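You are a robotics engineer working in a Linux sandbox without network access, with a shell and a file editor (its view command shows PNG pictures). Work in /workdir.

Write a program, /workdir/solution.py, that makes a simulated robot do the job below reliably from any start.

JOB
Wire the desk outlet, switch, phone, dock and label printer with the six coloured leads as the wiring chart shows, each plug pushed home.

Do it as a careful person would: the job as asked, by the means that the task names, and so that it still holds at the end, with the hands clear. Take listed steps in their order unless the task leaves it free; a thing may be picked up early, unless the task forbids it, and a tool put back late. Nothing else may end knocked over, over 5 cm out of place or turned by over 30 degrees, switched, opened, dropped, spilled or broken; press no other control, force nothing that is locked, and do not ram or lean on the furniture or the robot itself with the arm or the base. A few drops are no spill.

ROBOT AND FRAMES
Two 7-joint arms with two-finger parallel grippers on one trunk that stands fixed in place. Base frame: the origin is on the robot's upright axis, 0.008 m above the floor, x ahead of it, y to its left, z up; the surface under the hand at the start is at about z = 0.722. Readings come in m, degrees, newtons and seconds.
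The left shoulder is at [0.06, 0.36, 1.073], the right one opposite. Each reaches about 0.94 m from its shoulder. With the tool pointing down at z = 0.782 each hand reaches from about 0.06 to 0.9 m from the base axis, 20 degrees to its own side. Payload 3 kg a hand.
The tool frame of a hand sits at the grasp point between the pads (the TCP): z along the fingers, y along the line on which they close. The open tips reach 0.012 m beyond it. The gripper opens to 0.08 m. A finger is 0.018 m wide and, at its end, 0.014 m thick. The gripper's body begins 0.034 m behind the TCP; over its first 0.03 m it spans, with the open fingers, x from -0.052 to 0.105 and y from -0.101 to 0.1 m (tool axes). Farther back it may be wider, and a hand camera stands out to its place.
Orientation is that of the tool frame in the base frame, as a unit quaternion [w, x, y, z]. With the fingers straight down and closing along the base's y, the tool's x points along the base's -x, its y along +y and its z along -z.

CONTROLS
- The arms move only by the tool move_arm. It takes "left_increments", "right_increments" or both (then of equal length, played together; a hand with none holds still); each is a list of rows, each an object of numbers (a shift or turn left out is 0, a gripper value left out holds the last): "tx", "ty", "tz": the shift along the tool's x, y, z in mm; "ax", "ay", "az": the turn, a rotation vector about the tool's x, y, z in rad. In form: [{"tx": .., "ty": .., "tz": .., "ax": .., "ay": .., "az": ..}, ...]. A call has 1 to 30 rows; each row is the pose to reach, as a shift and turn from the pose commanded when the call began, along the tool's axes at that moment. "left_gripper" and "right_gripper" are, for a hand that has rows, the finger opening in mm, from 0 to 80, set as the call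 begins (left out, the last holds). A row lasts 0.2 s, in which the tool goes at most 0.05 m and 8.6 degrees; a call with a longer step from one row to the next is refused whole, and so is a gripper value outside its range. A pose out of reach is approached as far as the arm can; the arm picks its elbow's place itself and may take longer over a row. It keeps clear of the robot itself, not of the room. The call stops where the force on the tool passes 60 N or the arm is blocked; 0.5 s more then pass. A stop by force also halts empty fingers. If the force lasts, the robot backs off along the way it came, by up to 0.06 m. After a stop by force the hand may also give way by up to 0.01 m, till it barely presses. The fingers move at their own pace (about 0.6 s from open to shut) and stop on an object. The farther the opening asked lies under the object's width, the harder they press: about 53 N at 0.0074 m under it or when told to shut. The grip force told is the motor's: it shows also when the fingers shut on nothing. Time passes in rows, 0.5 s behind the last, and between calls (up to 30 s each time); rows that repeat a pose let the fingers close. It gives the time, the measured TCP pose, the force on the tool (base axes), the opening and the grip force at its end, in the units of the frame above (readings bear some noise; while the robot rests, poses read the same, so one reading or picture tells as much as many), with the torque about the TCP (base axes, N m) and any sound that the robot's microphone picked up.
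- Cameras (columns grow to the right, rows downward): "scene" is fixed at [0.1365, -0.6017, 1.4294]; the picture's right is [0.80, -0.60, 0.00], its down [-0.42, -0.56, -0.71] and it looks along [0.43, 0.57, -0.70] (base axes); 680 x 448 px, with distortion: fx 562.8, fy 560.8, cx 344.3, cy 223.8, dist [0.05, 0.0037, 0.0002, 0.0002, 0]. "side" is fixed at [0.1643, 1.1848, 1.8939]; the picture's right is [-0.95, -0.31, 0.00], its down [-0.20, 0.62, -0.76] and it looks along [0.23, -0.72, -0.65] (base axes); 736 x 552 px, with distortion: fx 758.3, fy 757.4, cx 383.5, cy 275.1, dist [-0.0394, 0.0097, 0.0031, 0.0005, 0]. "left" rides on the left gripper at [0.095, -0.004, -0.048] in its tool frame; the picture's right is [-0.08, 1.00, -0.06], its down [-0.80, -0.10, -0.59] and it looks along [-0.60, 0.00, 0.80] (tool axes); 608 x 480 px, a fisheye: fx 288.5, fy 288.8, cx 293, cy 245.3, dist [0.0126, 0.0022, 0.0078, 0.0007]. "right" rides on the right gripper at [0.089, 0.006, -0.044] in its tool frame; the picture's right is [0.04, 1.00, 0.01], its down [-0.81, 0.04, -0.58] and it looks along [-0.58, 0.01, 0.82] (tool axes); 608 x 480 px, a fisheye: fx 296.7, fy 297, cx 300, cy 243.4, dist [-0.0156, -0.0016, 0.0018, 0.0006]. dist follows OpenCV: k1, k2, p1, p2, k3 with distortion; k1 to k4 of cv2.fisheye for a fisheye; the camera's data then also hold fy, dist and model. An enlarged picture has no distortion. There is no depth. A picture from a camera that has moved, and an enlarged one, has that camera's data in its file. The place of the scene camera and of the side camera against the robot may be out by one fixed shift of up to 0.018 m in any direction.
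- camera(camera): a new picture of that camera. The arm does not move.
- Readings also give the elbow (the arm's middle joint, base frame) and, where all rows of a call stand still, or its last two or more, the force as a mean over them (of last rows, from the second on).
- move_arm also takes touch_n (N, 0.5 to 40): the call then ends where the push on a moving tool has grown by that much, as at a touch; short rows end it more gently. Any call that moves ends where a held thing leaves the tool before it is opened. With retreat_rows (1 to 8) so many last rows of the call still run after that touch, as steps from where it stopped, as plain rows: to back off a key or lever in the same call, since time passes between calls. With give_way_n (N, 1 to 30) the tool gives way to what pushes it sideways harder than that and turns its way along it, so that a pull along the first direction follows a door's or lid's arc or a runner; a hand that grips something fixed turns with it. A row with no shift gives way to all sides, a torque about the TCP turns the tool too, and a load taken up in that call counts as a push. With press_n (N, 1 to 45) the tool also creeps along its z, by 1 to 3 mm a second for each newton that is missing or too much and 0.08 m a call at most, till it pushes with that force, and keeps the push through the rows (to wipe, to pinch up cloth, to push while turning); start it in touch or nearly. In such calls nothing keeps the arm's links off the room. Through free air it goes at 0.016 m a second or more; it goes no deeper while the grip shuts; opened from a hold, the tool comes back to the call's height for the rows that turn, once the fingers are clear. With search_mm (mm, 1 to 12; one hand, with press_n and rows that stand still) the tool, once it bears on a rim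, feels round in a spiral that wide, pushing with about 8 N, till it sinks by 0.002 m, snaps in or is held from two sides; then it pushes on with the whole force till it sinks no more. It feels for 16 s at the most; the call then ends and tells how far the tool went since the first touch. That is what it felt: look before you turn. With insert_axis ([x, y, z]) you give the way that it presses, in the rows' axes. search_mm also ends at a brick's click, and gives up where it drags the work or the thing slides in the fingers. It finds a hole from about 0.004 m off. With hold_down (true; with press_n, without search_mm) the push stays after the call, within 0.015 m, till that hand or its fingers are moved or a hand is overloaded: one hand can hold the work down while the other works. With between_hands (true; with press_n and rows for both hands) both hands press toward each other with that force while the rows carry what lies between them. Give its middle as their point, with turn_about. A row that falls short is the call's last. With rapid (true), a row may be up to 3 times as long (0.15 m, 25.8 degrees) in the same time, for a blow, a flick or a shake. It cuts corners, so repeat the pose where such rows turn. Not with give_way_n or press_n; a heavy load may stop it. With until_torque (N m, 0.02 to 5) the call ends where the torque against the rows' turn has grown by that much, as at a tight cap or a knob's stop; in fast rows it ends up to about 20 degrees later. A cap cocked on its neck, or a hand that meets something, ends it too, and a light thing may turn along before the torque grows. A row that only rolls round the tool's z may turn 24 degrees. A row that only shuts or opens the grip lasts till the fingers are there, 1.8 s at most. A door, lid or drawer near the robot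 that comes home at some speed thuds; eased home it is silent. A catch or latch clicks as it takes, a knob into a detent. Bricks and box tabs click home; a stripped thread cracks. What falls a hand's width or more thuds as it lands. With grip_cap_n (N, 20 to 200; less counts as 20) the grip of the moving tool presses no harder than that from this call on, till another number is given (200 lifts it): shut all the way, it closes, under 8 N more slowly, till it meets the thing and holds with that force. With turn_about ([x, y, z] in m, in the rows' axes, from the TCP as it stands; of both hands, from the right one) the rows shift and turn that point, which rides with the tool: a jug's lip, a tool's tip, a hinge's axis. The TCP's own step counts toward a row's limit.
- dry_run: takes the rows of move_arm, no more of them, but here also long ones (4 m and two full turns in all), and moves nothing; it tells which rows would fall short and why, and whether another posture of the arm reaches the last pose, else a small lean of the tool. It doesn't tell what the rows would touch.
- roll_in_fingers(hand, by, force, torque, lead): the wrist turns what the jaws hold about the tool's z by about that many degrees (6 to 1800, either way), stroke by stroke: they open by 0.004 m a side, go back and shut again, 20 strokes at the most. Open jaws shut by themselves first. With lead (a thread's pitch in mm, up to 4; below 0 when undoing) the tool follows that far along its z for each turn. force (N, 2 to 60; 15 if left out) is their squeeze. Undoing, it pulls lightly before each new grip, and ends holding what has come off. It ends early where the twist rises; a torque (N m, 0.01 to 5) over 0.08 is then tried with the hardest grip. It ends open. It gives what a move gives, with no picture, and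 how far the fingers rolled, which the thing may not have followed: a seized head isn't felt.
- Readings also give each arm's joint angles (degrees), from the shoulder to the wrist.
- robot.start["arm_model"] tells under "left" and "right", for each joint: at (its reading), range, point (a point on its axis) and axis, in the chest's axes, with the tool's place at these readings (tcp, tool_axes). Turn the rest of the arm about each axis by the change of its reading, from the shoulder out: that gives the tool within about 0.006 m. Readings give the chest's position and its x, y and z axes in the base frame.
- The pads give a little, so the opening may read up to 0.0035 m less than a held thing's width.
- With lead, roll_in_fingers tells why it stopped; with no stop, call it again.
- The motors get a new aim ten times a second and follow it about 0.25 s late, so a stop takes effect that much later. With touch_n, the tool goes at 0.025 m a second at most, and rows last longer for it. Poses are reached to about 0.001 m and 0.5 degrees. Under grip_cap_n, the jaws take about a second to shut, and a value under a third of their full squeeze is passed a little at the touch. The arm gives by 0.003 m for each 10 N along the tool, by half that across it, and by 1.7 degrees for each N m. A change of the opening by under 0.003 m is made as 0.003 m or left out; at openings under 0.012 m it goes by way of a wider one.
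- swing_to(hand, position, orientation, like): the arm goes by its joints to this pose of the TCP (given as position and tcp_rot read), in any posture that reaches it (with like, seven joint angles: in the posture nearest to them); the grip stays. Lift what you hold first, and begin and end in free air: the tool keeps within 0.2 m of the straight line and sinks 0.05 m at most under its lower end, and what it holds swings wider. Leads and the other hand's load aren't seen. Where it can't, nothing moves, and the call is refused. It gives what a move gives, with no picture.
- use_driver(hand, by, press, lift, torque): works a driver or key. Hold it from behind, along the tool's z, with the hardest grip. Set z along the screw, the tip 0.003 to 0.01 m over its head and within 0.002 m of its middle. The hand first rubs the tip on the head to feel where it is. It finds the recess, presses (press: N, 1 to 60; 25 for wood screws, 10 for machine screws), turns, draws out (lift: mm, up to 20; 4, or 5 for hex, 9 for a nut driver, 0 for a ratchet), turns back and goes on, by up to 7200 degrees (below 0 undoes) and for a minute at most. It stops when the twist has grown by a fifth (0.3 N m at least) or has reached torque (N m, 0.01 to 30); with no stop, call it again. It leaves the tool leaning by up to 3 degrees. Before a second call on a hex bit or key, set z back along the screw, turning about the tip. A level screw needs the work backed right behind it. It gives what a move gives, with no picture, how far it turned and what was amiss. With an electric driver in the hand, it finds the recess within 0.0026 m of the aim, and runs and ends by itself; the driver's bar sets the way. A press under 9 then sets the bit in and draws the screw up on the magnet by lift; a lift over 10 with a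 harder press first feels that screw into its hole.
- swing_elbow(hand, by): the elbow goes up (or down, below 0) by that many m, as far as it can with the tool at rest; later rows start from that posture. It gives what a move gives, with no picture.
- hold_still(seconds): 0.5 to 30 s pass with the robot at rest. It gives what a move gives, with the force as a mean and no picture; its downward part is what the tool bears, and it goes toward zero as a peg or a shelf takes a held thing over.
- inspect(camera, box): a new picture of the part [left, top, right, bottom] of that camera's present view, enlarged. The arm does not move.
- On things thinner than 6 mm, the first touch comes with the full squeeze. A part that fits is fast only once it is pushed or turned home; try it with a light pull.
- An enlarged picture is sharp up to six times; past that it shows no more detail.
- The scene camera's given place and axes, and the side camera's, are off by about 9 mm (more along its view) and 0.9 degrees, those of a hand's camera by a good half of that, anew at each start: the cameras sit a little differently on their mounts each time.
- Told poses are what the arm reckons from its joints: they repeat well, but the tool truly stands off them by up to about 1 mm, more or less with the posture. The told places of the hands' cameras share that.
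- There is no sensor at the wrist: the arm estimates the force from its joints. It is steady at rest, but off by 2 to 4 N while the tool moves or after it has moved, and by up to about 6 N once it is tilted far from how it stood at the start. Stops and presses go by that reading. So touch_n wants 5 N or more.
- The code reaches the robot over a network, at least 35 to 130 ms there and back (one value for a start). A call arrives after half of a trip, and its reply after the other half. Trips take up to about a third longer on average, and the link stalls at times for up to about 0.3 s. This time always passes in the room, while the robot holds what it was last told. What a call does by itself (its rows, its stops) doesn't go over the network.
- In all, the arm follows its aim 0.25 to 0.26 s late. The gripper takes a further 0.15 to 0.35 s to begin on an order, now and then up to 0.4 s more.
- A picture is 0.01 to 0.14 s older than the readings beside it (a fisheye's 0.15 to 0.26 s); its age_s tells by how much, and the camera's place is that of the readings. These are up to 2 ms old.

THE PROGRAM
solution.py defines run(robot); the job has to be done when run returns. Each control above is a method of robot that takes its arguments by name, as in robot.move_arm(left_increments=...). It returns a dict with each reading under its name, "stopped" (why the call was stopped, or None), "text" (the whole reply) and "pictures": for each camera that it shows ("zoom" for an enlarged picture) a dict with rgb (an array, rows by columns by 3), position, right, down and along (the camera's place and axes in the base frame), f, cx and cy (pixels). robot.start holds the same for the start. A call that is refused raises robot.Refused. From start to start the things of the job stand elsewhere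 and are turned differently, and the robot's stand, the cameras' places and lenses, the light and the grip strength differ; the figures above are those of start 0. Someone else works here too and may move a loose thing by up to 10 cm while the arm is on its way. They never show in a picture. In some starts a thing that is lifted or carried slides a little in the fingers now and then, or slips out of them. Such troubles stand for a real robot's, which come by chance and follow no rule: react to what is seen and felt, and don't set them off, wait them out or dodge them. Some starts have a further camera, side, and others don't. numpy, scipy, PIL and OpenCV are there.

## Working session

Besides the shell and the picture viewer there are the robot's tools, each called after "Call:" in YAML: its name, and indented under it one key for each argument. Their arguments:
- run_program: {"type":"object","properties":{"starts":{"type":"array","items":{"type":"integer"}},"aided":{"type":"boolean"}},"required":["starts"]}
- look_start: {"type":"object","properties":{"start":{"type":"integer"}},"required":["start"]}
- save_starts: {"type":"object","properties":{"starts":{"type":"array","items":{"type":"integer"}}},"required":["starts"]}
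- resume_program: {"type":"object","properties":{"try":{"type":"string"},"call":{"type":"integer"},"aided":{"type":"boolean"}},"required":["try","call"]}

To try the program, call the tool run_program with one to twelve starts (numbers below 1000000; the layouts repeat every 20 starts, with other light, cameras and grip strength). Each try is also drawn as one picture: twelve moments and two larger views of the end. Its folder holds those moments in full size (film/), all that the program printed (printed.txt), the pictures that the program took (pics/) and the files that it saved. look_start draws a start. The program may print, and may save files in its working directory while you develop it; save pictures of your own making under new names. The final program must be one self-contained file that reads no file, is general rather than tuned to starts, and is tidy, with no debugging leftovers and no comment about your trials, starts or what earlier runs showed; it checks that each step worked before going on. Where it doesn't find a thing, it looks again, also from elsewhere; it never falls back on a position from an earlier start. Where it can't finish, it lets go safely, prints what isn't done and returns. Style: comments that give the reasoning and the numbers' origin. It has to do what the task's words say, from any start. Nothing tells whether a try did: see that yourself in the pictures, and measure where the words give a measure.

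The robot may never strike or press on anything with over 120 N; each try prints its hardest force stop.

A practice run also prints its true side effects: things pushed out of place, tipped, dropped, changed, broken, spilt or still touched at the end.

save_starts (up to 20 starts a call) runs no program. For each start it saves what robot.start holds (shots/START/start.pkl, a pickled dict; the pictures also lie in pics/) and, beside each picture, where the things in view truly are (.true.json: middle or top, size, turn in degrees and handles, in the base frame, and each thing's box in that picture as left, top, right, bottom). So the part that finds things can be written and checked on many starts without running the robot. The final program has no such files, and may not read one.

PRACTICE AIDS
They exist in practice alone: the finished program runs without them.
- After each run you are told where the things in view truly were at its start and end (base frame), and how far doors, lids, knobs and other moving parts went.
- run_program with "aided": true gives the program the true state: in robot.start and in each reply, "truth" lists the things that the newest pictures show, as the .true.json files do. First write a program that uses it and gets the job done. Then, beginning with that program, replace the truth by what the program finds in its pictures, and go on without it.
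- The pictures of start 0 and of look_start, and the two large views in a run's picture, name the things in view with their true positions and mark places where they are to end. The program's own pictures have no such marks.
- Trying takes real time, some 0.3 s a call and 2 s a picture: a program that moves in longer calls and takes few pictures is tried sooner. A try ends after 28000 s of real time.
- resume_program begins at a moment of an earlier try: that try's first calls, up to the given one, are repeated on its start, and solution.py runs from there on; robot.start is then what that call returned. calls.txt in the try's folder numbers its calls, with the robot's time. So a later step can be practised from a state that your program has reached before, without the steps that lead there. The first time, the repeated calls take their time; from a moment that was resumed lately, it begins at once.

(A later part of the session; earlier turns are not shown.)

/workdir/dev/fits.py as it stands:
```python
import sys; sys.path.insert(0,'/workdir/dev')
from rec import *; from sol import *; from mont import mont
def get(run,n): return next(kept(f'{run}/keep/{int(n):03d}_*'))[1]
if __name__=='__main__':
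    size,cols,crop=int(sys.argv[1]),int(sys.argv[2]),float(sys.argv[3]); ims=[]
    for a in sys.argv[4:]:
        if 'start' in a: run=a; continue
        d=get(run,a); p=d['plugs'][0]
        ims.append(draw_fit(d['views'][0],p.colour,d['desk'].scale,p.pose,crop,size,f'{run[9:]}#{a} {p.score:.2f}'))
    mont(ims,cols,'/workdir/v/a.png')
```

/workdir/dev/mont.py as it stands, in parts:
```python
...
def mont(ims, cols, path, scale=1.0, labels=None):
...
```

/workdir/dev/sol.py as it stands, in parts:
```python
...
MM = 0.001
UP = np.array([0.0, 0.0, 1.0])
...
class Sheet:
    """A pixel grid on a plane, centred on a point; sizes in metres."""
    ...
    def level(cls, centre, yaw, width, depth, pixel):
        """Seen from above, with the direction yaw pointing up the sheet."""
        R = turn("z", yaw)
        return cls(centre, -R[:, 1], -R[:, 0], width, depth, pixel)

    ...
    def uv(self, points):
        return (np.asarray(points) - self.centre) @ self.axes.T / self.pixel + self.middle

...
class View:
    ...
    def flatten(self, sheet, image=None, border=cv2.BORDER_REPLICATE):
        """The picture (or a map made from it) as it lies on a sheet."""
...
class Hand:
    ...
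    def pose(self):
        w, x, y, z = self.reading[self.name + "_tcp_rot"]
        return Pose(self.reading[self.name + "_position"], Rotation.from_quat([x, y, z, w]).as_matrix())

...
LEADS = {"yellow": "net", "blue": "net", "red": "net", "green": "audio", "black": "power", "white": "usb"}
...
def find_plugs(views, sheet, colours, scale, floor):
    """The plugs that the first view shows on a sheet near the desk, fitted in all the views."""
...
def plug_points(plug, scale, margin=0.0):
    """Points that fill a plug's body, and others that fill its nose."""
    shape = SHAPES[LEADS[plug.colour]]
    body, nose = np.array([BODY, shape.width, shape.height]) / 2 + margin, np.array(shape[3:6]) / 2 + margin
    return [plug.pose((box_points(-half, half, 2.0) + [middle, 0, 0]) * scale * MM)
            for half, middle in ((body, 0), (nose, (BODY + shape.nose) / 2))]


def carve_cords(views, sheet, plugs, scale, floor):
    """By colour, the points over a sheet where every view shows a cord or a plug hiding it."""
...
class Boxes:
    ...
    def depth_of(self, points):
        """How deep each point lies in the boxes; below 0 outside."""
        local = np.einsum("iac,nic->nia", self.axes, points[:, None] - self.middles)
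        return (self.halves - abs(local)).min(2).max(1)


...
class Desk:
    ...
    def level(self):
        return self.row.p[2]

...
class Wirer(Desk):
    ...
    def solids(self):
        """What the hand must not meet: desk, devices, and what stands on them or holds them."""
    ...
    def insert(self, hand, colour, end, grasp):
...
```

View /workdir/v/a.png

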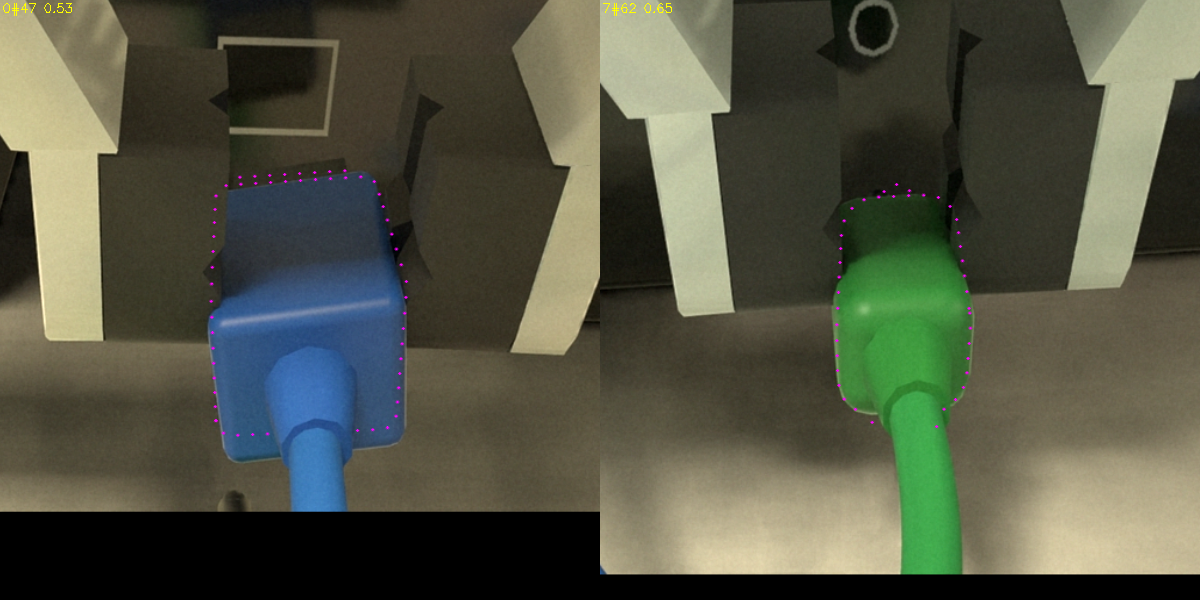

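```bash
cd /workdir && cat > dev/t7.py <<'E'
import sys; sys.path.insert(0,'/workdir/dev')
from rec import *; from sol import *; from mont import mont
from fits import get
BGR=dict(yellow=(0,255,255),blue=(255,200,0),red=(80,80,255),green=(0,255,0),black=(255,0,255),white=(0,140,255))
def show_study(d,redo=True,size=330):
    desk=d['desk']; views=d['views']; middle=np.r_[d['point'][:2],desk.level+7*MM]
    plugs,cords=d['plugs'],d['cords']
    if redo:
        plugs=find_plugs(views,Sheet.level(middle,desk.row.yaw,0.19,0.19,1.25*MM),LEADS,desk.scale,desk.level)
        cords=carve_cords(views,Sheet.level(middle,desk.row.yaw,0.13,0.13,MM),plugs,desk.scale,desk.level)
        so=desk.solids(); cords={c:p[so.depth_of(p+2*MM*UP)<-3*MM] for c,p in cords.items()}
    sh=Sheet.level(middle,desk.row.yaw,0.13,0.13,0.13/size)
    im=views[0].flatten(sh)[...,::-1]; im=np.clip(im*130/np.median(im),0,255).astype(np.uint8).copy(); hm=np.zeros_like(im)
    allp=[]
    for c,P in cords.items():
        for u in np.unique(sh.uv(P).astype(int),axis=0): im[np.clip(u[1],0,size-1),np.clip(u[0],0,size-1)]=BGR[c]
    P=np.concatenate(list(cords.values())); P=P[np.argsort(P[:,2])]
    lut=cv2.applyColorMap(np.arange(256,dtype=np.uint8)[None],cv2.COLORMAP_JET)[0]
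    for p in P: cv2.circle(hm,sh.uv(p).astype(int),1,lut[int(np.clip((p[2]-desk.level)/0.045*255,0,255))].tolist(),-1)
    for p in plugs:
        for part in plug_points(p,desk.scale): cv2.polylines(hm,[cv2.convexHull(sh.uv(part).astype(np.int32))],True,(255,255,255))
        cv2.putText(hm,'%.2f'%p.score,sh.uv(p.pose.p).astype(int)-[14,0],0,0.4,(255,255,255))
    return np.hstack([im,hm])
if __name__=='__main__':
    ims=[]
    for a in sys.argv[2:]:
        if 'start' in a: run=a; continue
        ims.append(show_study(get(run,a),sys.argv[1]=='1',300))
    mont(ims,3,'/workdir/v/a.png')
E
python3 dev/t7.py 1 011_start0 10 44 67 81 011_start7 59 111 2>&1 | tail
```

```text
(no output)
```

View /workdir/v/a.png

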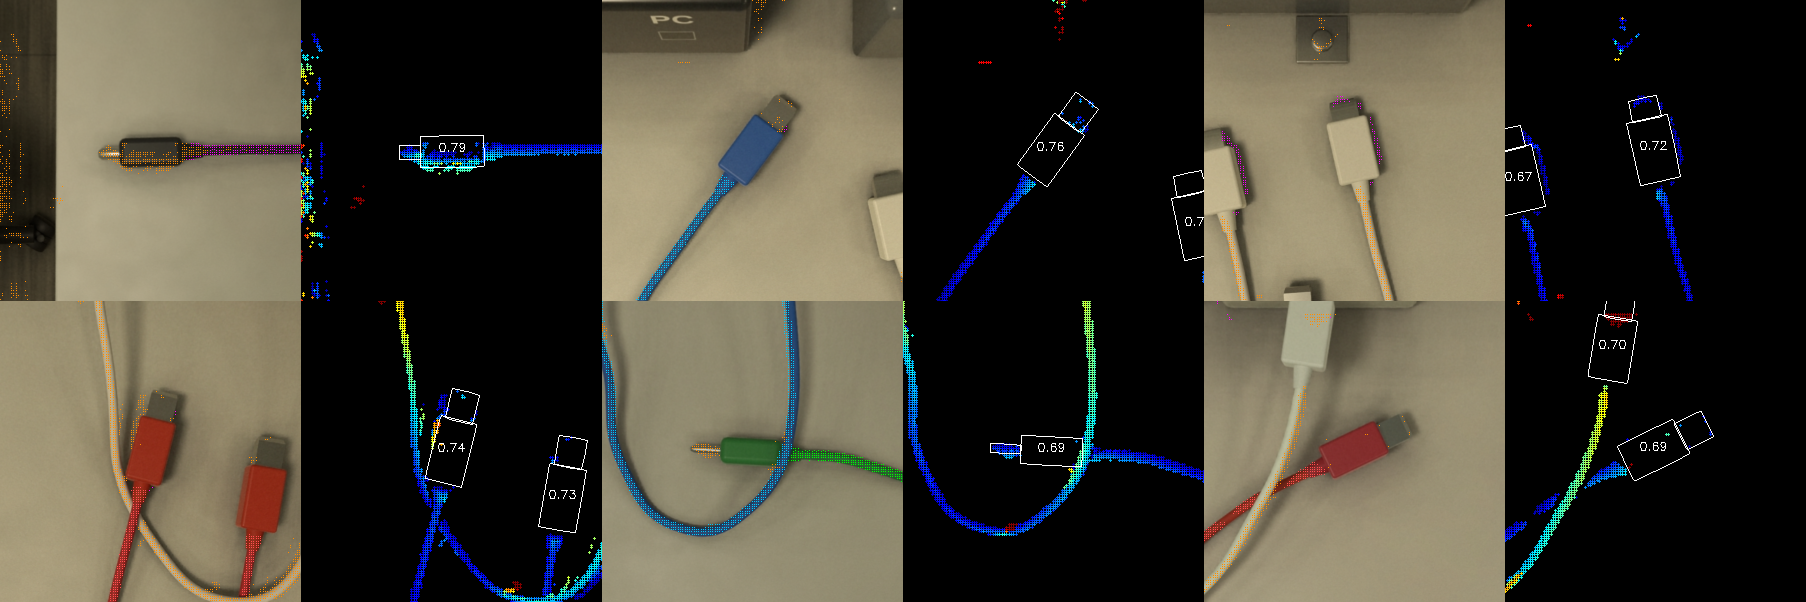

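```bash
cd /workdir && cat runs/011_*/log.txt | grep -o "heard.*" | sort | uniq -c; cat runs/011_*/log.txt | grep -v -E "^[0-9]+\||^(left|right|chest|time_s)[_ :]" | sed -E 's/[0-9.]+/N/g' | sort | uniq -c | cut -c1-260;  awk -F'|' '$1>=785 && $1<=805' runs/011_start7/log.txt | cut -c1-100 | grep push; awk -F'|' '$1>=360 && $1<=376' runs/011_start1/log.txt | cut -c1-100 | grep push
```

```text
      3 heard: snap
     17 heard: snap 
      3 heard: snap
      6 stopped in row N (left hand): it sank and bears again, or is held from two sides; the commanded pose is now the measured one 
      1 stopped in row N (left hand): the force on the tool passed its limit at N N (the readings are from after the stop); the commanded pose is now the measured one 
     10 stopped in row N (right hand): it sank and bears again, or is held from two sides; the commanded pose is now the measured one 
      8 stops so far: N, the hardest at N N
      3 stops so far: N, the hardest at N N 
      2 the left tool went since the first touch: [N, -N, N]
      1 the left tool went since the first touch: [N, N, -N]
      5 the left tool went since the first touch: [N, N, N]
      1 the right tool went since the first touch: [-N, -N, -N]
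      1 the right tool went since the first touch: [-N, -N, N]
      3 the right tool went since the first touch: [N, -N, -N]
      6 the right tool went since the first touch: [N, -N, N]
      1 the right tool went since the first touch: [N, N, -N]
      1 the right tool went since the first touch: [N, N, N]
788|1619s push 12.40 [-12.5 -0.1 0.6] [0.7 -1.3 -1.1]  
789|1620s push 10.40 [-11.1 -0.1 0.6] [0.8 0.9 -0.7]  
790|1622s push 8.40 [-7.9 0.5 -0.0] [0.2 -0.5 -1.2]  
791|1624s push 6.40 [-6.2 0.3 0.2] [1.3 0.9 -1.1]  
792|1626s push 4.40 [-4.8 -0.4 -1.4] [1.8 3.0 3.9]  
793|1627s push 2.40 [-4.3 -0.4 -1.5] [5.3 3.2 0.5]  
794|1628s push 0.40 [-3.2 -0.5 -1.6] [9.2 5.1 -1.5]  
795|1629s push -1.60 [-3.2 -0.4 -1.7] [16.1 5.8 -3.8]  
796|1630s push -3.60 [-3.0 -0.5 -1.7] [18.8 5.4 -4.8]  
797|1631s push -5.60 [-2.9 -0.5 -1.8] [24.4 5.9 -6.6]  
798|1633s push -7.60 [-2.4 -0.5 -1.8] [29.9 6.8 -7.8]  
799|1634s push -9.60 [-2.2 -0.4 -1.7] [36.3 9.0 -9.7]  
800|1636s push -11.60 [2.8 -0.3 -2.1] [25.1 5.5 -5.8]  
801|1636s push -13.60 [2.8 -0.3 -2.2] [34.1 7.4 -9.8]  
802|1638s push -15.60 [3.1 -0.4 -2.3] [36.1 7.3 -10.4]  
363|570s push 12.70 [-13.4 0.2 -0.2] [-1.1 -0.8 1.2]  
364|572s push 10.70 [-10.9 0.0 0.0] [-0.9 -0.5 -0.3]  
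365|574s push 8.70 [-9.2 0.2 -0.7] [1.4 0.3 0.7]  
366|575s push 6.70 [-7.5 0.8 -1.9] [2.1 -1.2 4.4]  
367|577s push 4.70 [-6.6 0.4 -1.9] [2.8 -0.8 4.1]  
368|579s push 2.70 [-5.9 0.4 -1.8] [5.8 -2.0 4.6]  
369|580s push 0.70 [-4.3 0.5 -1.7] [11.0 -4.1 4.6]  
370|582s push -1.30 [-4.3 0.5 -1.7] [16.1 -3.5 3.9]  
371|583s push -3.30 [-3.4 -0.1 -2.0] [22.0 -4.8 0.5]  
372|585s push -5.30 [-2.9 -0.8 -1.6] [26.0 -5.9 0.4]  
373|587s push -7.30 [-1.7 -1.5 -1.6] [27.8 -4.5 -0.8]  
374|588s push -9.30 [-1.4 -1.5 -1.7] [32.1 -4.8 -0.4]  
375|590s push -11.30 [3.9 -1.4 -1.0] [20.1 -2.3 -0.2] heard: snap 
376|592s push -13.30 [4.0 -1.4 -1.0] [24.8 -3.2 -0.2]  
```

```bash
cd /workdir && wc -l src/*.py dev/*.py && cat dev/build.sh && cat src/a_base.py
```

```text
   271 src/a_base.py
   217 src/b_devices.py
    42 src/c_chart.py
   242 src/d_plugs.py
   100 src/g_grasp.py
   138 src/m_survey.py
   255 src/n_wiring.py
    38 dev/cal1.py
    10 dev/fits.py
    98 dev/lib0.py
     5 dev/m_all.py
    21 dev/m_survey.py
    32 dev/meas1.py
    20 dev/meas2.py
     5 dev/meas3.py
    42 dev/meas4.py
    32 dev/meas5.py
    13 dev/mont.py
   205 dev/old_plugs1.py
    58 dev/rec.py
    13 dev/show.py
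  1265 dev/sol.py
    15 dev/sum.py
    24 dev/t1.py
    12 dev/t2.py
    21 dev/t3.py
     7 dev/t4.py
    14 dev/t5.py
    14 dev/t6.py
    29 dev/t7.py
  3258 total
#!/bin/bash
# build.sh            -> final single file solution.py
# build.sh main.py    -> dev solution.py importing a snapshot of sol.py + rec.py, with main.py's run()
cd /workdir; cat src/*.py > dev/sol.py
python3 -c "import ast;ast.parse(open('dev/sol.py').read())" || exit 1
if [ -n "$1" ]; then
  h=$(cat dev/sol.py dev/rec.py | md5sum | cut -c1-8); mkdir -p dev/snap/$h; cp dev/sol.py dev/rec.py dev/snap/$h/
  (echo "import sys; sys.path.insert(0,'/workdir/dev/snap/$h')"; echo "import sol, rec; from sol import *; from rec import *"; cat "$1") > solution.py
else cp dev/sol.py solution.py; fi
"""Wire the desk devices with the six leads as the chart shows."""
import itertools
from collections import namedtuple
from functools import lru_cache

import cv2
import numpy as np
from PIL import Image, ImageDraw, ImageFont
from scipy import ndimage
from scipy.optimize import least_squares
from scipy.spatial import ConvexHull, cKDTree
from scipy.spatial.transform import Rotation

MM = 0.001
UP = np.array([0.0, 0.0, 1.0])


class Stuck(Exception):
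    """A step that the rest depends on could not be done."""


# ------------------------------------------------------------------ geometry

def turn(axis, degrees):
    return Rotation.from_euler(axis, degrees, degrees=True).as_matrix()


def rotvec(matrix):
    return Rotation.from_matrix(matrix).as_rotvec()


def matrix_of(vector):
    return Rotation.from_rotvec(vector).as_matrix()


def norm(vectors):
    return np.linalg.norm(vectors, axis=-1)


def unit(vectors):
    return vectors / (norm(vectors)[..., None] + 1e-12)


def heading(vector):
    return float(np.degrees(np.arctan2(vector[1], vector[0])))


def wrap(degrees):
    return (degrees + 180) % 360 - 180


class Pose:
    """A frame: origin p, and its axes as the columns of R."""

    def __init__(self, p=(0, 0, 0), R=np.eye(3)):
        self.p, self.R = np.array(p, float), np.array(R, float)

    def __call__(self, points):
        return np.asarray(points) @ self.R.T + self.p

    def __matmul__(self, other):
        return Pose(self(other.p), self.R @ other.R)

    def local(self, points):
        return (np.asarray(points) - self.p) @ self.R

    def inverse(self):
        return Pose(-self.p @ self.R, self.R.T)

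    def shifted(self, by):
        return Pose(self.p + by, self.R)

    def nudged(self, twist):
        """Shifted by twist[:3] and turned by twist[3:], both in its own axes."""
        return self @ Pose(twist[:3], matrix_of(twist[3:6]))

    def twist_to(self, other):
        return np.r_[self.local(other.p), rotvec(self.R.T @ other.R)]

    @property
    def ahead(self):
        return self.R[:, 0]

    @property
    def yaw(self):
        return heading(self.ahead)


def tool_axes(yaw, lean=0.0, roll=0.0):
    """Fingers down, camera looking along yaw; with lean they point ahead."""
    return turn("z", yaw) @ turn("x", roll) @ turn("y", -lean) @ np.diag([-1.0, 1.0, -1.0])


# ------------------------------------------------------------------ pictures

class Sheet:
    """A pixel grid on a plane, centred on a point; sizes in metres."""

    def __init__(self, centre, right, down, width, height, pixel):
        self.centre, self.pixel = np.array(centre, float), pixel
        self.axes = np.array([right, down], float)
        self.shape = (int(height / pixel) | 1, int(width / pixel) | 1)
        self.middle = np.array([self.shape[1] // 2, self.shape[0] // 2])

    @classmethod
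    def level(cls, centre, yaw, width, depth, pixel):
        """Seen from above, with the direction yaw pointing up the sheet."""
        R = turn("z", yaw)
        return cls(centre, -R[:, 1], -R[:, 0], width, depth, pixel)

    def point(self, uv):
        return self.centre + (np.asarray(uv) - self.middle) * self.pixel @ self.axes

    def uv(self, points):
        return (np.asarray(points) - self.centre) @ self.axes.T / self.pixel + self.middle

    def points(self):
        return self.point(np.dstack(np.indices(self.shape)[::-1]))


class View:
    """A picture with its camera; fix is the calibrated error of the mount."""

    def __init__(self, shot, fix=np.zeros(6)):
        self.shot, self.rgb = shot, np.ascontiguousarray(shot["rgb"])
        u, _, vt = np.linalg.svd(np.array([shot["right"], shot["down"], shot["along"]]).T)
        self.told = Pose(shot["position"], u @ vt)
        self.pose = self.told.nudged(fix)
        self.focal = np.array([shot["f"], shot.get("fy", shot["f"])])
        self.centre = np.array([shot["cx"], shot["cy"]])

    def project(self, points):
        q = self.pose.local(points)
        if self.shot.get("model") == "fisheye":
            off = norm(q[..., :2]) + 1e-12
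            angle = np.arctan2(off, q[..., 2])
            gain = angle * np.polyval(np.r_[self.shot["dist"][::-1], 1], angle ** 2) / off
        else:
            gain = 1 / np.maximum(q[..., 2], 1e-6)
        return self.centre + self.focal * q[..., :2] * gain[..., None]

    def rays(self, uv):
        """Directions of pixels; only asked of enlarged pictures, which have no distortion."""
        xy = (np.asarray(uv) - self.centre) / self.focal
        return unit(np.concatenate([xy, np.ones_like(xy[..., :1])], -1)) @ self.pose.R.T

    def shows(self, points, margin=0):
        uv = self.project(points)
        return np.all((uv >= margin) & (uv <= np.array(self.rgb.shape[1::-1]) - 1 - margin), -1)

    def pixel_at(self, point):
        """Size in metres that a pixel has at this point."""
        return self.pose.local(point)[2] / self.focal[0]

    def flatten(self, sheet, image=None, border=cv2.BORDER_REPLICATE):
        """The picture (or a map made from it) as it lies on a sheet."""
        image = (self.rgb if image is None else image).astype(np.float32)
        shrink = sheet.pixel / max(self.pixel_at(sheet.centre), 1e-4)
        if shrink > 1.3:
            image = cv2.GaussianBlur(image, (0, 0), 0.4 * shrink)
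        uv = self.project(sheet.points()).astype(np.float32)
        return cv2.remap(image, uv[..., 0], uv[..., 1], cv2.INTER_LINEAR, borderMode=border)


def blur(image, sigma):
    return cv2.GaussianBlur(image, (0, 0), sigma)


def peak_of(scores):
    """Best score of a map and its place (u, v), to a fraction of a pixel."""
    _, best, _, (u, v) = cv2.minMaxLoc(scores)
    place = np.array([u, v], float)
    for k, (line, i) in enumerate(((scores[v], u), (scores[:, u], v))):
        if 0 < i < len(line) - 1:
            place[k] += 0.5 * (line[i - 1] - line[i + 1]) / (line[i - 1] - 2 * best + line[i + 1] - 1e-9)
    return best, place


# ------------------------------------------------------------------ the arms

# The finger tips meet a surface with the TCP this far from it.
TIPS = 12.5 * MM


class Hand:
    """One arm, moved by poses in the base frame, and its camera."""

    def __init__(self, robot, name, reading):
        self.robot, self.name, self.reading = robot, name, reading
        self.side = 1 if name == "left" else -1
        self.shoulder = np.array([0.06, 0.36 * self.side, 1.073])
        self.aim, self.aim_samples = self.pose, 1
        self.fix = np.zeros(6)
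        self.lens = self.glance()
        self.mount = self.pose.inverse() @ self.lens.told
        self.heard = ""

    @property
    def pose(self):
        w, x, y, z = self.reading[self.name + "_tcp_rot"]
        return Pose(self.reading[self.name + "_position"], Rotation.from_quat([x, y, z, w]).as_matrix())

    @property
    def force(self):
        return np.array(self.reading[self.name + "_ft_force"])

    @property
    def opening(self):
        return self.reading[self.name + "_opening"]

    def move(self, *goals, step=0.04, rest=0, grip=None, loaded=False, **options):
        """Go through the goals in rows of `step`; False if stopped or short of reach.

        `loaded` says that the tool may end up pressing on something."""
        path, last = [], self.aim
        for goal in goals:
            twist = last.twist_to(goal)
            degrees_per_row = min(7.5, 2 + 200 * step)
            rows = int(np.ceil(max(norm(twist[:3]) / step, np.degrees(norm(twist[3:])) / degrees_per_row, 1)))
            path += [last.nudged(twist * (k + 1) / rows) for k in range(rows)]
            last = goal
        path += [last] * rest
        if grip is not None:
            options[self.name + "_gripper"] = float(grip / MM)
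        self.heard = ""
        # 22 rows of 7.5 degrees keep the rotation vectors of a call under half a turn.
        return all(self._play(path[k:k + 22], options, loaded) for k in range(0, len(path), 22))

    def _play(self, path, options, loaded):
        twists = [self.aim.twist_to(pose) / [MM, MM, MM, 1, 1, 1] for pose in path]
        rows = [dict(zip(("tx", "ty", "tz", "ax", "ay", "az"), map(float, twist))) for twist in twists]
        self.reading = self.robot.move_arm(**{self.name + "_increments": rows}, **options)
        text = self.reading["text"]
        self.heard += " ".join(line for line in text.splitlines() if line.startswith("heard"))
        miss = path[-1].twist_to(self.pose)
        if self.reading["stopped"] or "out of reach" in text:
            self.aim, self.aim_samples = self.pose, 0
            return False
        self.aim = path[-1]
        if not loaded:
            # Rows count from the commanded pose, which isn't told. Joint friction scatters the
            # readings round it by half a millimetre, so their running mean recovers it.
            self.aim_samples = 1 if norm(miss[:3]) > 3 * MM else min(self.aim_samples + 1, 12)
            self.aim = self.aim.nudged(miss / self.aim_samples)
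        return True

    def settle(self, seconds=0.5):
        self.reading = self.robot.hold_still(seconds=seconds)

    def glance(self):
        return View(self.robot.camera(camera=self.name)["pictures"][self.name], self.fix)

    def look(self, point, radius):
        """An enlarged picture of a ball round the point."""
        self.lens.pose = (self.pose @ self.mount).nudged(self.fix)
        size = np.array(self.lens.rgb.shape[1::-1])
        half = min(self.lens.focal[0] * np.arctan2(radius, norm(point - self.lens.pose.p)), size.min() / 2)
        middle = np.clip(self.lens.project(point), half, size - half)
        box = [int(round(edge)) for edge in np.r_[middle - half, middle + half]]
        return View(self.robot.inspect(camera=self.name, box=box)["pictures"]["zoom"], self.fix)

    def stretch(self, pose):
        """Shoulder to wrist, 0.72 m at most; the wrist lies 0.21 m up the tool and 0.088 m off its axis."""
        x, y, z = pose.local(self.shoulder)
        return np.hypot(z + 0.21, np.hypot(x, y) - 0.088)

    def viewpoint(self, point, distance, yaw, elevation, lean, roll=0.0):
        """The tool pose that has the camera look at a point from so far and so steeply."""
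        R = tool_axes(yaw, lean, roll)
        sight = (turn("z", yaw) @ turn("y", elevation))[:, 0]
        return Pose(point - distance * sight - R @ self.mount.p, R)
```

```bash
cd /workdir && cat src/b_devices.py src/c_chart.py
```

```text
# ------------------------------------------------------------------ the devices

# All sizes are in mm at scale 1, measured in calibrated close views; the scale of the kit at
# hand is measured anew. A device's frame stands on the desk under the middle of its front,
# x into the device, y to the left. `place` is where along the row to begin looking for it.
Model = namedtuple("Model", "width depth height ink loose place pitch ports")
MODELS = {
    "OUTLET": Model(94, 75, 63.0, -1, False, 155, 42, (("DATA", "net"), ("POWER", "power"))),
    "SWITCH": Model(130, 84, 55.4, 1, False, 0, 42, (("POWER", "power"), ("UPLINK", "net"), ("PHONE", "net"))),
    "PHONE": Model(140, 104, 58.0, 1, True, -180, 44, (("NET", "net"), ("AUDIO", "audio"), ("PC", "net"))),
    "DOCK": Model(122, 74, 55.4, 1, False, -335, 40, (("NET", "net"), ("AUDIO", "audio"), ("USB", "usb"))),
    "PRINTER": Model(84, 104, 80.4, -1, True, -465, 0, (("USB", "usb"),)),
}
SOCKET_HEIGHT = 28.0
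# Bounds (x, x, y, y, z, z) of the phone's handset, the printer's lid and the other devices' screw tabs.
EXTRAS = {"PHONE": (62, 106, -82, 82, 0, 92), "PRINTER": (40, 104, -36, 36, 0, 101)}
SCREW_TAB = (-20, 0, -10, 10, 0, 3)
# The rail runs this far behind the fronts of the screwed-down devices.
RAIL = 107.0
MOUTHS = {"net": (12.5, 8.9), "usb": (12.8, 5.3), "power": (6.3, 6.3), "audio": (4.3, 4.3)}
# Width and height of the printed words. The names of the ports stand 10.1 mm behind the top's
# front edge and again, a little smaller, 17.3 mm over their sockets; titles stand 26.4 mm behind it.
TITLES = {"OUTLET": (63.8, 11.2), "SWITCH": (65.5, 12.2), "PHONE": (58.7, 12.1), "DOCK": (48.8, 12.1),
          "PRINTER": (57.2, 9.2)}
ON_TOP = {"DATA": (30.4, 8.2), "POWER": (32.0, 6.4), "UPLINK": (32.3, 6.45), "PHONE": (32.4, 6.95),
          "NET": (23.3, 8.4), "AUDIO": (32.6, 7.55), "PC": (15.1, 8.5), "USB": (23.6, 8.45)}
ON_FRONT = {**ON_TOP, "DATA": (28.8, 7.85), "NET": (22.0, 8.0), "PC": (14.3, 8.1), "USB": (22.3, 8.0)}


def draw_word(word, width, height):
    """The word in a bold grotesque like that of the print, stretched to a size in pixels."""
    page = Image.new("L", (110 * len(word), 140))
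    pen, font, x = ImageDraw.Draw(page), ImageFont.load_default(100), 10
    for letter in word:
        pen.text((x, 10), letter, fill=255, font=font, stroke_width=3)
        x += font.getlength(letter) + 4
    glyphs = np.asarray(page.crop(page.getbbox()), np.float32) / 255
    return cv2.resize(glyphs, (width, height), interpolation=cv2.INTER_AREA)


class Print:
    """Words and socket mouths on a flat face, drawn for matching; u runs right, v down, in mm."""

    FINE = 0.1

    def __init__(self, words, ink, mouths=()):
        boxes = np.array([box for _, *box in [*words, *mouths]])
        low = (boxes[:, :2] - boxes[:, 2:] / 2).min(0) - 4
        high = (boxes[:, :2] + boxes[:, 2:] / 2).max(0) + 4
        self.middle, self.size = (low + high) / 2, high - low
        self.low = low
        v, u = np.indices((self.size[::-1] / self.FINE).astype(int)) * self.FINE + low[::-1, None, None]
        self.drawing = np.zeros(u.shape, np.float32)
        self.marks = []
        for word, *box in words:
            left, top = np.rint((np.array(box[:2]) - np.array(box[2:]) / 2 - low) / self.FINE + 0.5).astype(int)
            width, height = np.rint(np.array(box[2:]) / self.FINE).astype(int)
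            self.drawing[top:top + height, left:left + width] = ink * draw_word(word, width, height)
            # Long words count as two marks, so that a single title also fixes the turn.
            halves = (-0.25, 0.25) if box[2] > 45 else (0,)
            self.marks += [(box[0] + k * box[2], box[1], box[2] / len(halves) + 3, box[3] + 3) for k in halves]
        for kind, x, y, width, height in mouths:
            outside = (np.hypot(u - x, v - y) - width / 2 if width == height
                       else np.maximum(abs(u - x) - width / 2, abs(v - y) - height / 2))
            # A mouth is dark with a 0.6 mm grey rim, which stands out only from a dark case.
            self.drawing[outside < 0.6] = 1.0 if ink > 0 else -0.3
            self.drawing[outside < 0] = -0.3 if ink > 0 else -1.0
            self.marks.append((x, y, width + 4, height + 4))
        self.marks = np.array(self.marks)

    def template(self, box, pixel, angle=0.0):
        """The part (u, v, width, height) with pixels of so many mm, turned by an angle."""
        width, height = int(box[2] / pixel) | 1, int(box[3] / pixel) | 1
        linear = turn("z", angle)[:2, :2] * pixel / self.FINE
        offset = (np.array(box[:2]) - self.low) / self.FINE - linear @ [width // 2, height // 2]
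        return cv2.warpAffine(self._softened(round(pixel, 1)), np.c_[linear, offset], (width, height),
                              flags=cv2.INTER_LINEAR | cv2.WARP_INVERSE_MAP)

    @lru_cache(maxsize=None)
    def _softened(self, pixel):
        return blur(self.drawing, 0.7 * pixel / self.FINE)


def contrast(view, sheet):
    """Brightness on a sheet relative to its surroundings, which takes shadows and glare out."""
    light = np.log(view.flatten(sheet).mean(2) + 15)
    return blur(light, 0.6) - blur(light, 4 * MM / sheet.pixel)


def search_print(view, sheet, face, angles, scales):
    """Where on a sheet a print fits best: score, point of its middle, angle, scale."""
    seen, best = contrast(view, sheet), (-1.0,)
    for angle, scale in itertools.product(angles, scales):
        reach = np.abs(turn("z", angle)[:2, :2]) @ face.size
        drawn = face.template([*face.middle, *reach], sheet.pixel / MM / scale, angle)
        drawn -= blur(drawn, 4 * MM / sheet.pixel)
        # The turned print fills only part of its box: the rest mustn't count against it.
        inside = cv2.dilate((abs(drawn) > 0.1).astype(np.float32), np.ones((3, 3)))
        drawn = (drawn - drawn[inside > 0].mean()) * inside
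        energy = cv2.matchTemplate(seen * seen, inside, cv2.TM_CCORR) + inside.sum() * 0.03 ** 2
        score, corner = peak_of(cv2.matchTemplate(seen, drawn, cv2.TM_CCORR) / np.sqrt(energy * (drawn ** 2).sum()))
        if score > best[0]:
            best = (score, sheet.point(corner + np.array(drawn.shape[::-1]) // 2), angle, scale)
    return best


def match_marks(view, face, plane, scale, slack):
    """Pixels of those marks of a print that show within `slack` of where they should, by index.

    `plane` is the print's frame: x right, y down."""
    sheet = Sheet(plane(np.r_[face.middle, 0] * scale * MM), plane.R[:, 0], plane.R[:, 1],
                  *(face.size * scale * MM + 2 * slack), 0.2 * MM)
    seen, found, room = contrast(view, sheet), {}, int(slack / sheet.pixel)
    for index, mark in enumerate(face.marks):
        drawn = face.template(mark, sheet.pixel / MM / scale)
        half = np.array(drawn.shape[::-1]) // 2
        middle = np.rint(sheet.uv(plane(np.r_[mark[:2], 0] * scale * MM))).astype(int)
        (left, top), (right, bottom) = middle - half - room, middle + half + room + 1
        score, place = peak_of(cv2.matchTemplate(seen[top:bottom, left:right], drawn, cv2.TM_CCOEFF_NORMED))
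        point = sheet.point(middle + place - room)
        if score > 0.6 and abs(place - room).max() < room and view.shows(point, 10):
            found[index] = view.project(point)
    return found


class Device:
    def __init__(self, name):
        self.name, self.model = name, MODELS[name]
        self.pose, self.scale = None, 1.0
        ports = self.model.ports
        self.across = [(k - (len(ports) - 1) / 2) * self.model.pitch for k in range(len(ports))]
        self.top = Print([(name, 0, -26.4, *TITLES[name])]
                         + [(port, u, -10.1, *ON_TOP[port]) for (port, _), u in zip(ports, self.across)],
                         self.model.ink)
        self.front = Print([(port, u, -17.3, *ON_FRONT[port]) for (port, _), u in zip(ports, self.across)],
                           self.model.ink,
                           [(kind, u, 0, *MOUTHS[kind]) for (_, kind), u in zip(ports, self.across)])

    def at(self, x, y, z):
        """A point given in the device's frame, in mm at scale 1."""
        return self.pose(np.array([x, y, z]) * self.scale * MM)

    def plane(self, face):
        if face is self.top:
            return Pose(self.at(0, 0, self.model.height), self.pose.R @ [[0, -1, 0], [-1, 0, 0], [0, 0, -1]])
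        return Pose(self.at(0, 0, SOCKET_HEIGHT), self.pose.R @ [[0, 0, 1], [-1, 0, 0], [0, -1, 0]])

    def mark_points(self, face):
        return self.plane(face)(np.c_[face.marks[:, :2], np.zeros(len(face.marks))] * self.scale * MM)

    @property
    def label(self):
        return self.plane(self.top)(np.r_[self.top.middle, 0] * self.scale * MM)

    def socket(self, index):
        return Pose(self.at(0, -self.across[index], SOCKET_HEIGHT), self.pose.R)

    def search(self, view, reach, swing, scales=(1.0,)):
        """Look for the top's print within `reach` and `swing` degrees of the present pose."""
        before = self.pose
        for pixel, angles in ((0.9 * MM, np.arange(-swing, swing + 1, 3.0)), (0.4 * MM, np.arange(-2, 2.1, 0.5))):
            sheet = Sheet.level(self.label, self.pose.yaw, 0.15 + 2 * reach, 0.13 + 2 * reach, pixel)
            score, point, angle, scale = search_print(view, sheet, self.top, angles, self.scale * np.array(scales))
            self.pose = Pose(self.pose.p, turn("z", angle) @ self.pose.R)
            self.pose = self.pose.shifted(point - self.label)
            reach, scales = 0.0, (scale / self.scale,)
        # The right print scores 0.7 and more, other words and clutter under 0.45.
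        self.score = score
        if score < 0.52:
            self.pose = before
        return score >= 0.52

    def sight(self, view, face, slack=3 * MM):
        return view, face, match_marks(view, face, self.plane(face), self.scale, slack)

    def fit(self, sightings, free="xyzt"):
        """Adjust x, y, z, turn and scale, as far as named, to sighted marks; gives the misfit."""
        sightings = [s for s in sightings if s[2]]
        if sum(len(marks) for _, _, marks in sightings) < (len(free) + 2) // 2:
            return np.inf
        pose, scale = self.pose, self.scale

        def misses(values):
            x, y, z, t, s = (dict(zip(free, values)).get(key, 0.0) for key in "xyzts")
            self.pose, self.scale = pose.nudged(np.array([x * MM, y * MM, z * MM, 0, 0, t / 100])), scale + s / 100
            return np.concatenate([np.cross(self.mark_points(face)[list(marks)] - view.pose.p,
                                            view.rays(list(marks.values()))) for view, face, marks in sightings])

        best = least_squares(lambda values: misses(values).ravel() / MM, np.zeros(len(free)),
                             loss="soft_l1", f_scale=0.3)
        return float(np.median(norm(misses(best.x))))


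def fit_mount(sightings, height=None):
    """The error of a hand camera's mount that makes all rays to each mark meet, and their miss.

    Pictures fix the error along the fingers poorly; a height of the marks, felt by touch, does it well."""
    marks = sorted({index for _, _, found in sightings for index in found})
    marks = [index for index in marks if sum(index in found for _, _, found in sightings) >= 4]
    seen = np.array([[index in found for index in marks] for _, _, found in sightings])
    rays = np.array([view.rays([found.get(index, view.centre) for index in marks]) @ view.pose.R
                     for view, _, found in sightings])

    def misses(fix):
        cameras = [view.told.nudged(fix) for view, _, _ in sightings]
        along = np.array([ray @ camera.R.T for ray, camera in zip(rays, cameras)])
        origins = np.array([camera.p for camera in cameras])
        across = (np.eye(3) - along[..., None] * along[..., None, :]) * seen[..., None, None]
        points = np.linalg.solve(across.sum(0), np.einsum("kjab,kb->ja", across, origins)[..., None])[..., 0]
        if height is not None:
            points[:, 2] = height
        return np.einsum("kjab,kjb->kja", across, points - origins[:, None])[seen]

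    best = least_squares(lambda fix: misses(fix).ravel() / MM, np.zeros(6), x_scale=0.01, loss="soft_l1", f_scale=0.4)
    return best.x, float(np.median(norm(misses(best.x))))


# ------------------------------------------------------------------ the chart

LEADS = {"yellow": "net", "blue": "net", "red": "net", "green": "audio", "black": "power", "white": "usb"}
HUES = {"red": 0, "yellow": 48, "green": 135, "blue": 218}
# The chart leans back 25 degrees behind the row. In mm on it: the boxes of its five titles, and
# the twelve terminals from left to right, whose lines run down from 54 to 69 mm under the titles.
CHART_TITLES = (("OUTLET", -234.0, 0, 68.0, 12.5), ("SWITCH", -119.7, 0, 96.6, 18.0), ("PHONE", 7.0, 0, 89.8, 18.4),
                ("DOCK", 128.6, 0, 73.8, 18.4), ("PRINTER", 228.6, 0, 61.2, 10.0))
CHART_TERMINALS = (-249.0, -217.0, -151.4, -118.9, -86.4, -27.7, 6.3, 40.3, 97.1, 128.1, 159.2, 228.1)


def hue_and_saturation(rgb):
    """Of a float picture that has been divided by the colour of something white or grey."""
    hsv = cv2.cvtColor(np.asarray(rgb, np.float32), cv2.COLOR_RGB2HSV)
    return hsv[..., 0], hsv[..., 1]


def read_chart(view, plane):
    """The two (device, port index) pairs of each colour, or None if the reading makes no sense."""
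    titles = Print(CHART_TITLES, -1)
    sheet = Sheet(plane.p, plane.R[:, 0], plane.R[:, 1], 0.75, 0.22, MM)
    score, middle, angle, size = search_print(view, sheet, titles, np.arange(-2, 2.1, 0.5),
                                              np.arange(0.96, 1.09, 0.008))
    if score < 0.4:
        return None
    axes = plane.R @ turn("z", -angle)
    ports = [(name, index, kind) for name, model in MODELS.items() for index, (_, kind) in enumerate(model.ports)]
    wiring = {colour: [] for colour in LEADS}
    for u, (name, index, kind) in zip(CHART_TERMINALS, ports):
        centre = middle + axes[:, :2] @ ([u, 61.5] - titles.middle) * size * MM
        across = np.median(view.flatten(Sheet(centre, axes[:, 0], axes[:, 1], 24 * MM, 12 * MM, 0.5 * MM)), 0)
        line = across[22:27].mean(0) / np.median(np.r_[across[:10], across[-10:]], 0)
        hue, saturation = (value[0, 0] for value in hue_and_saturation([[line]]))
        if saturation > 0.3 and np.ptp(line) > 0.12:
            colour = min(HUES, key=lambda c: abs(wrap(hue - HUES[c])))
        else:
            colour = "white" if line.mean() > 0.6 else "black"
        if LEADS[colour] == kind:
            wiring[colour].append((name, index))
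    return wiring if all(len(ends) == 2 for ends in wiring.values()) else None
```

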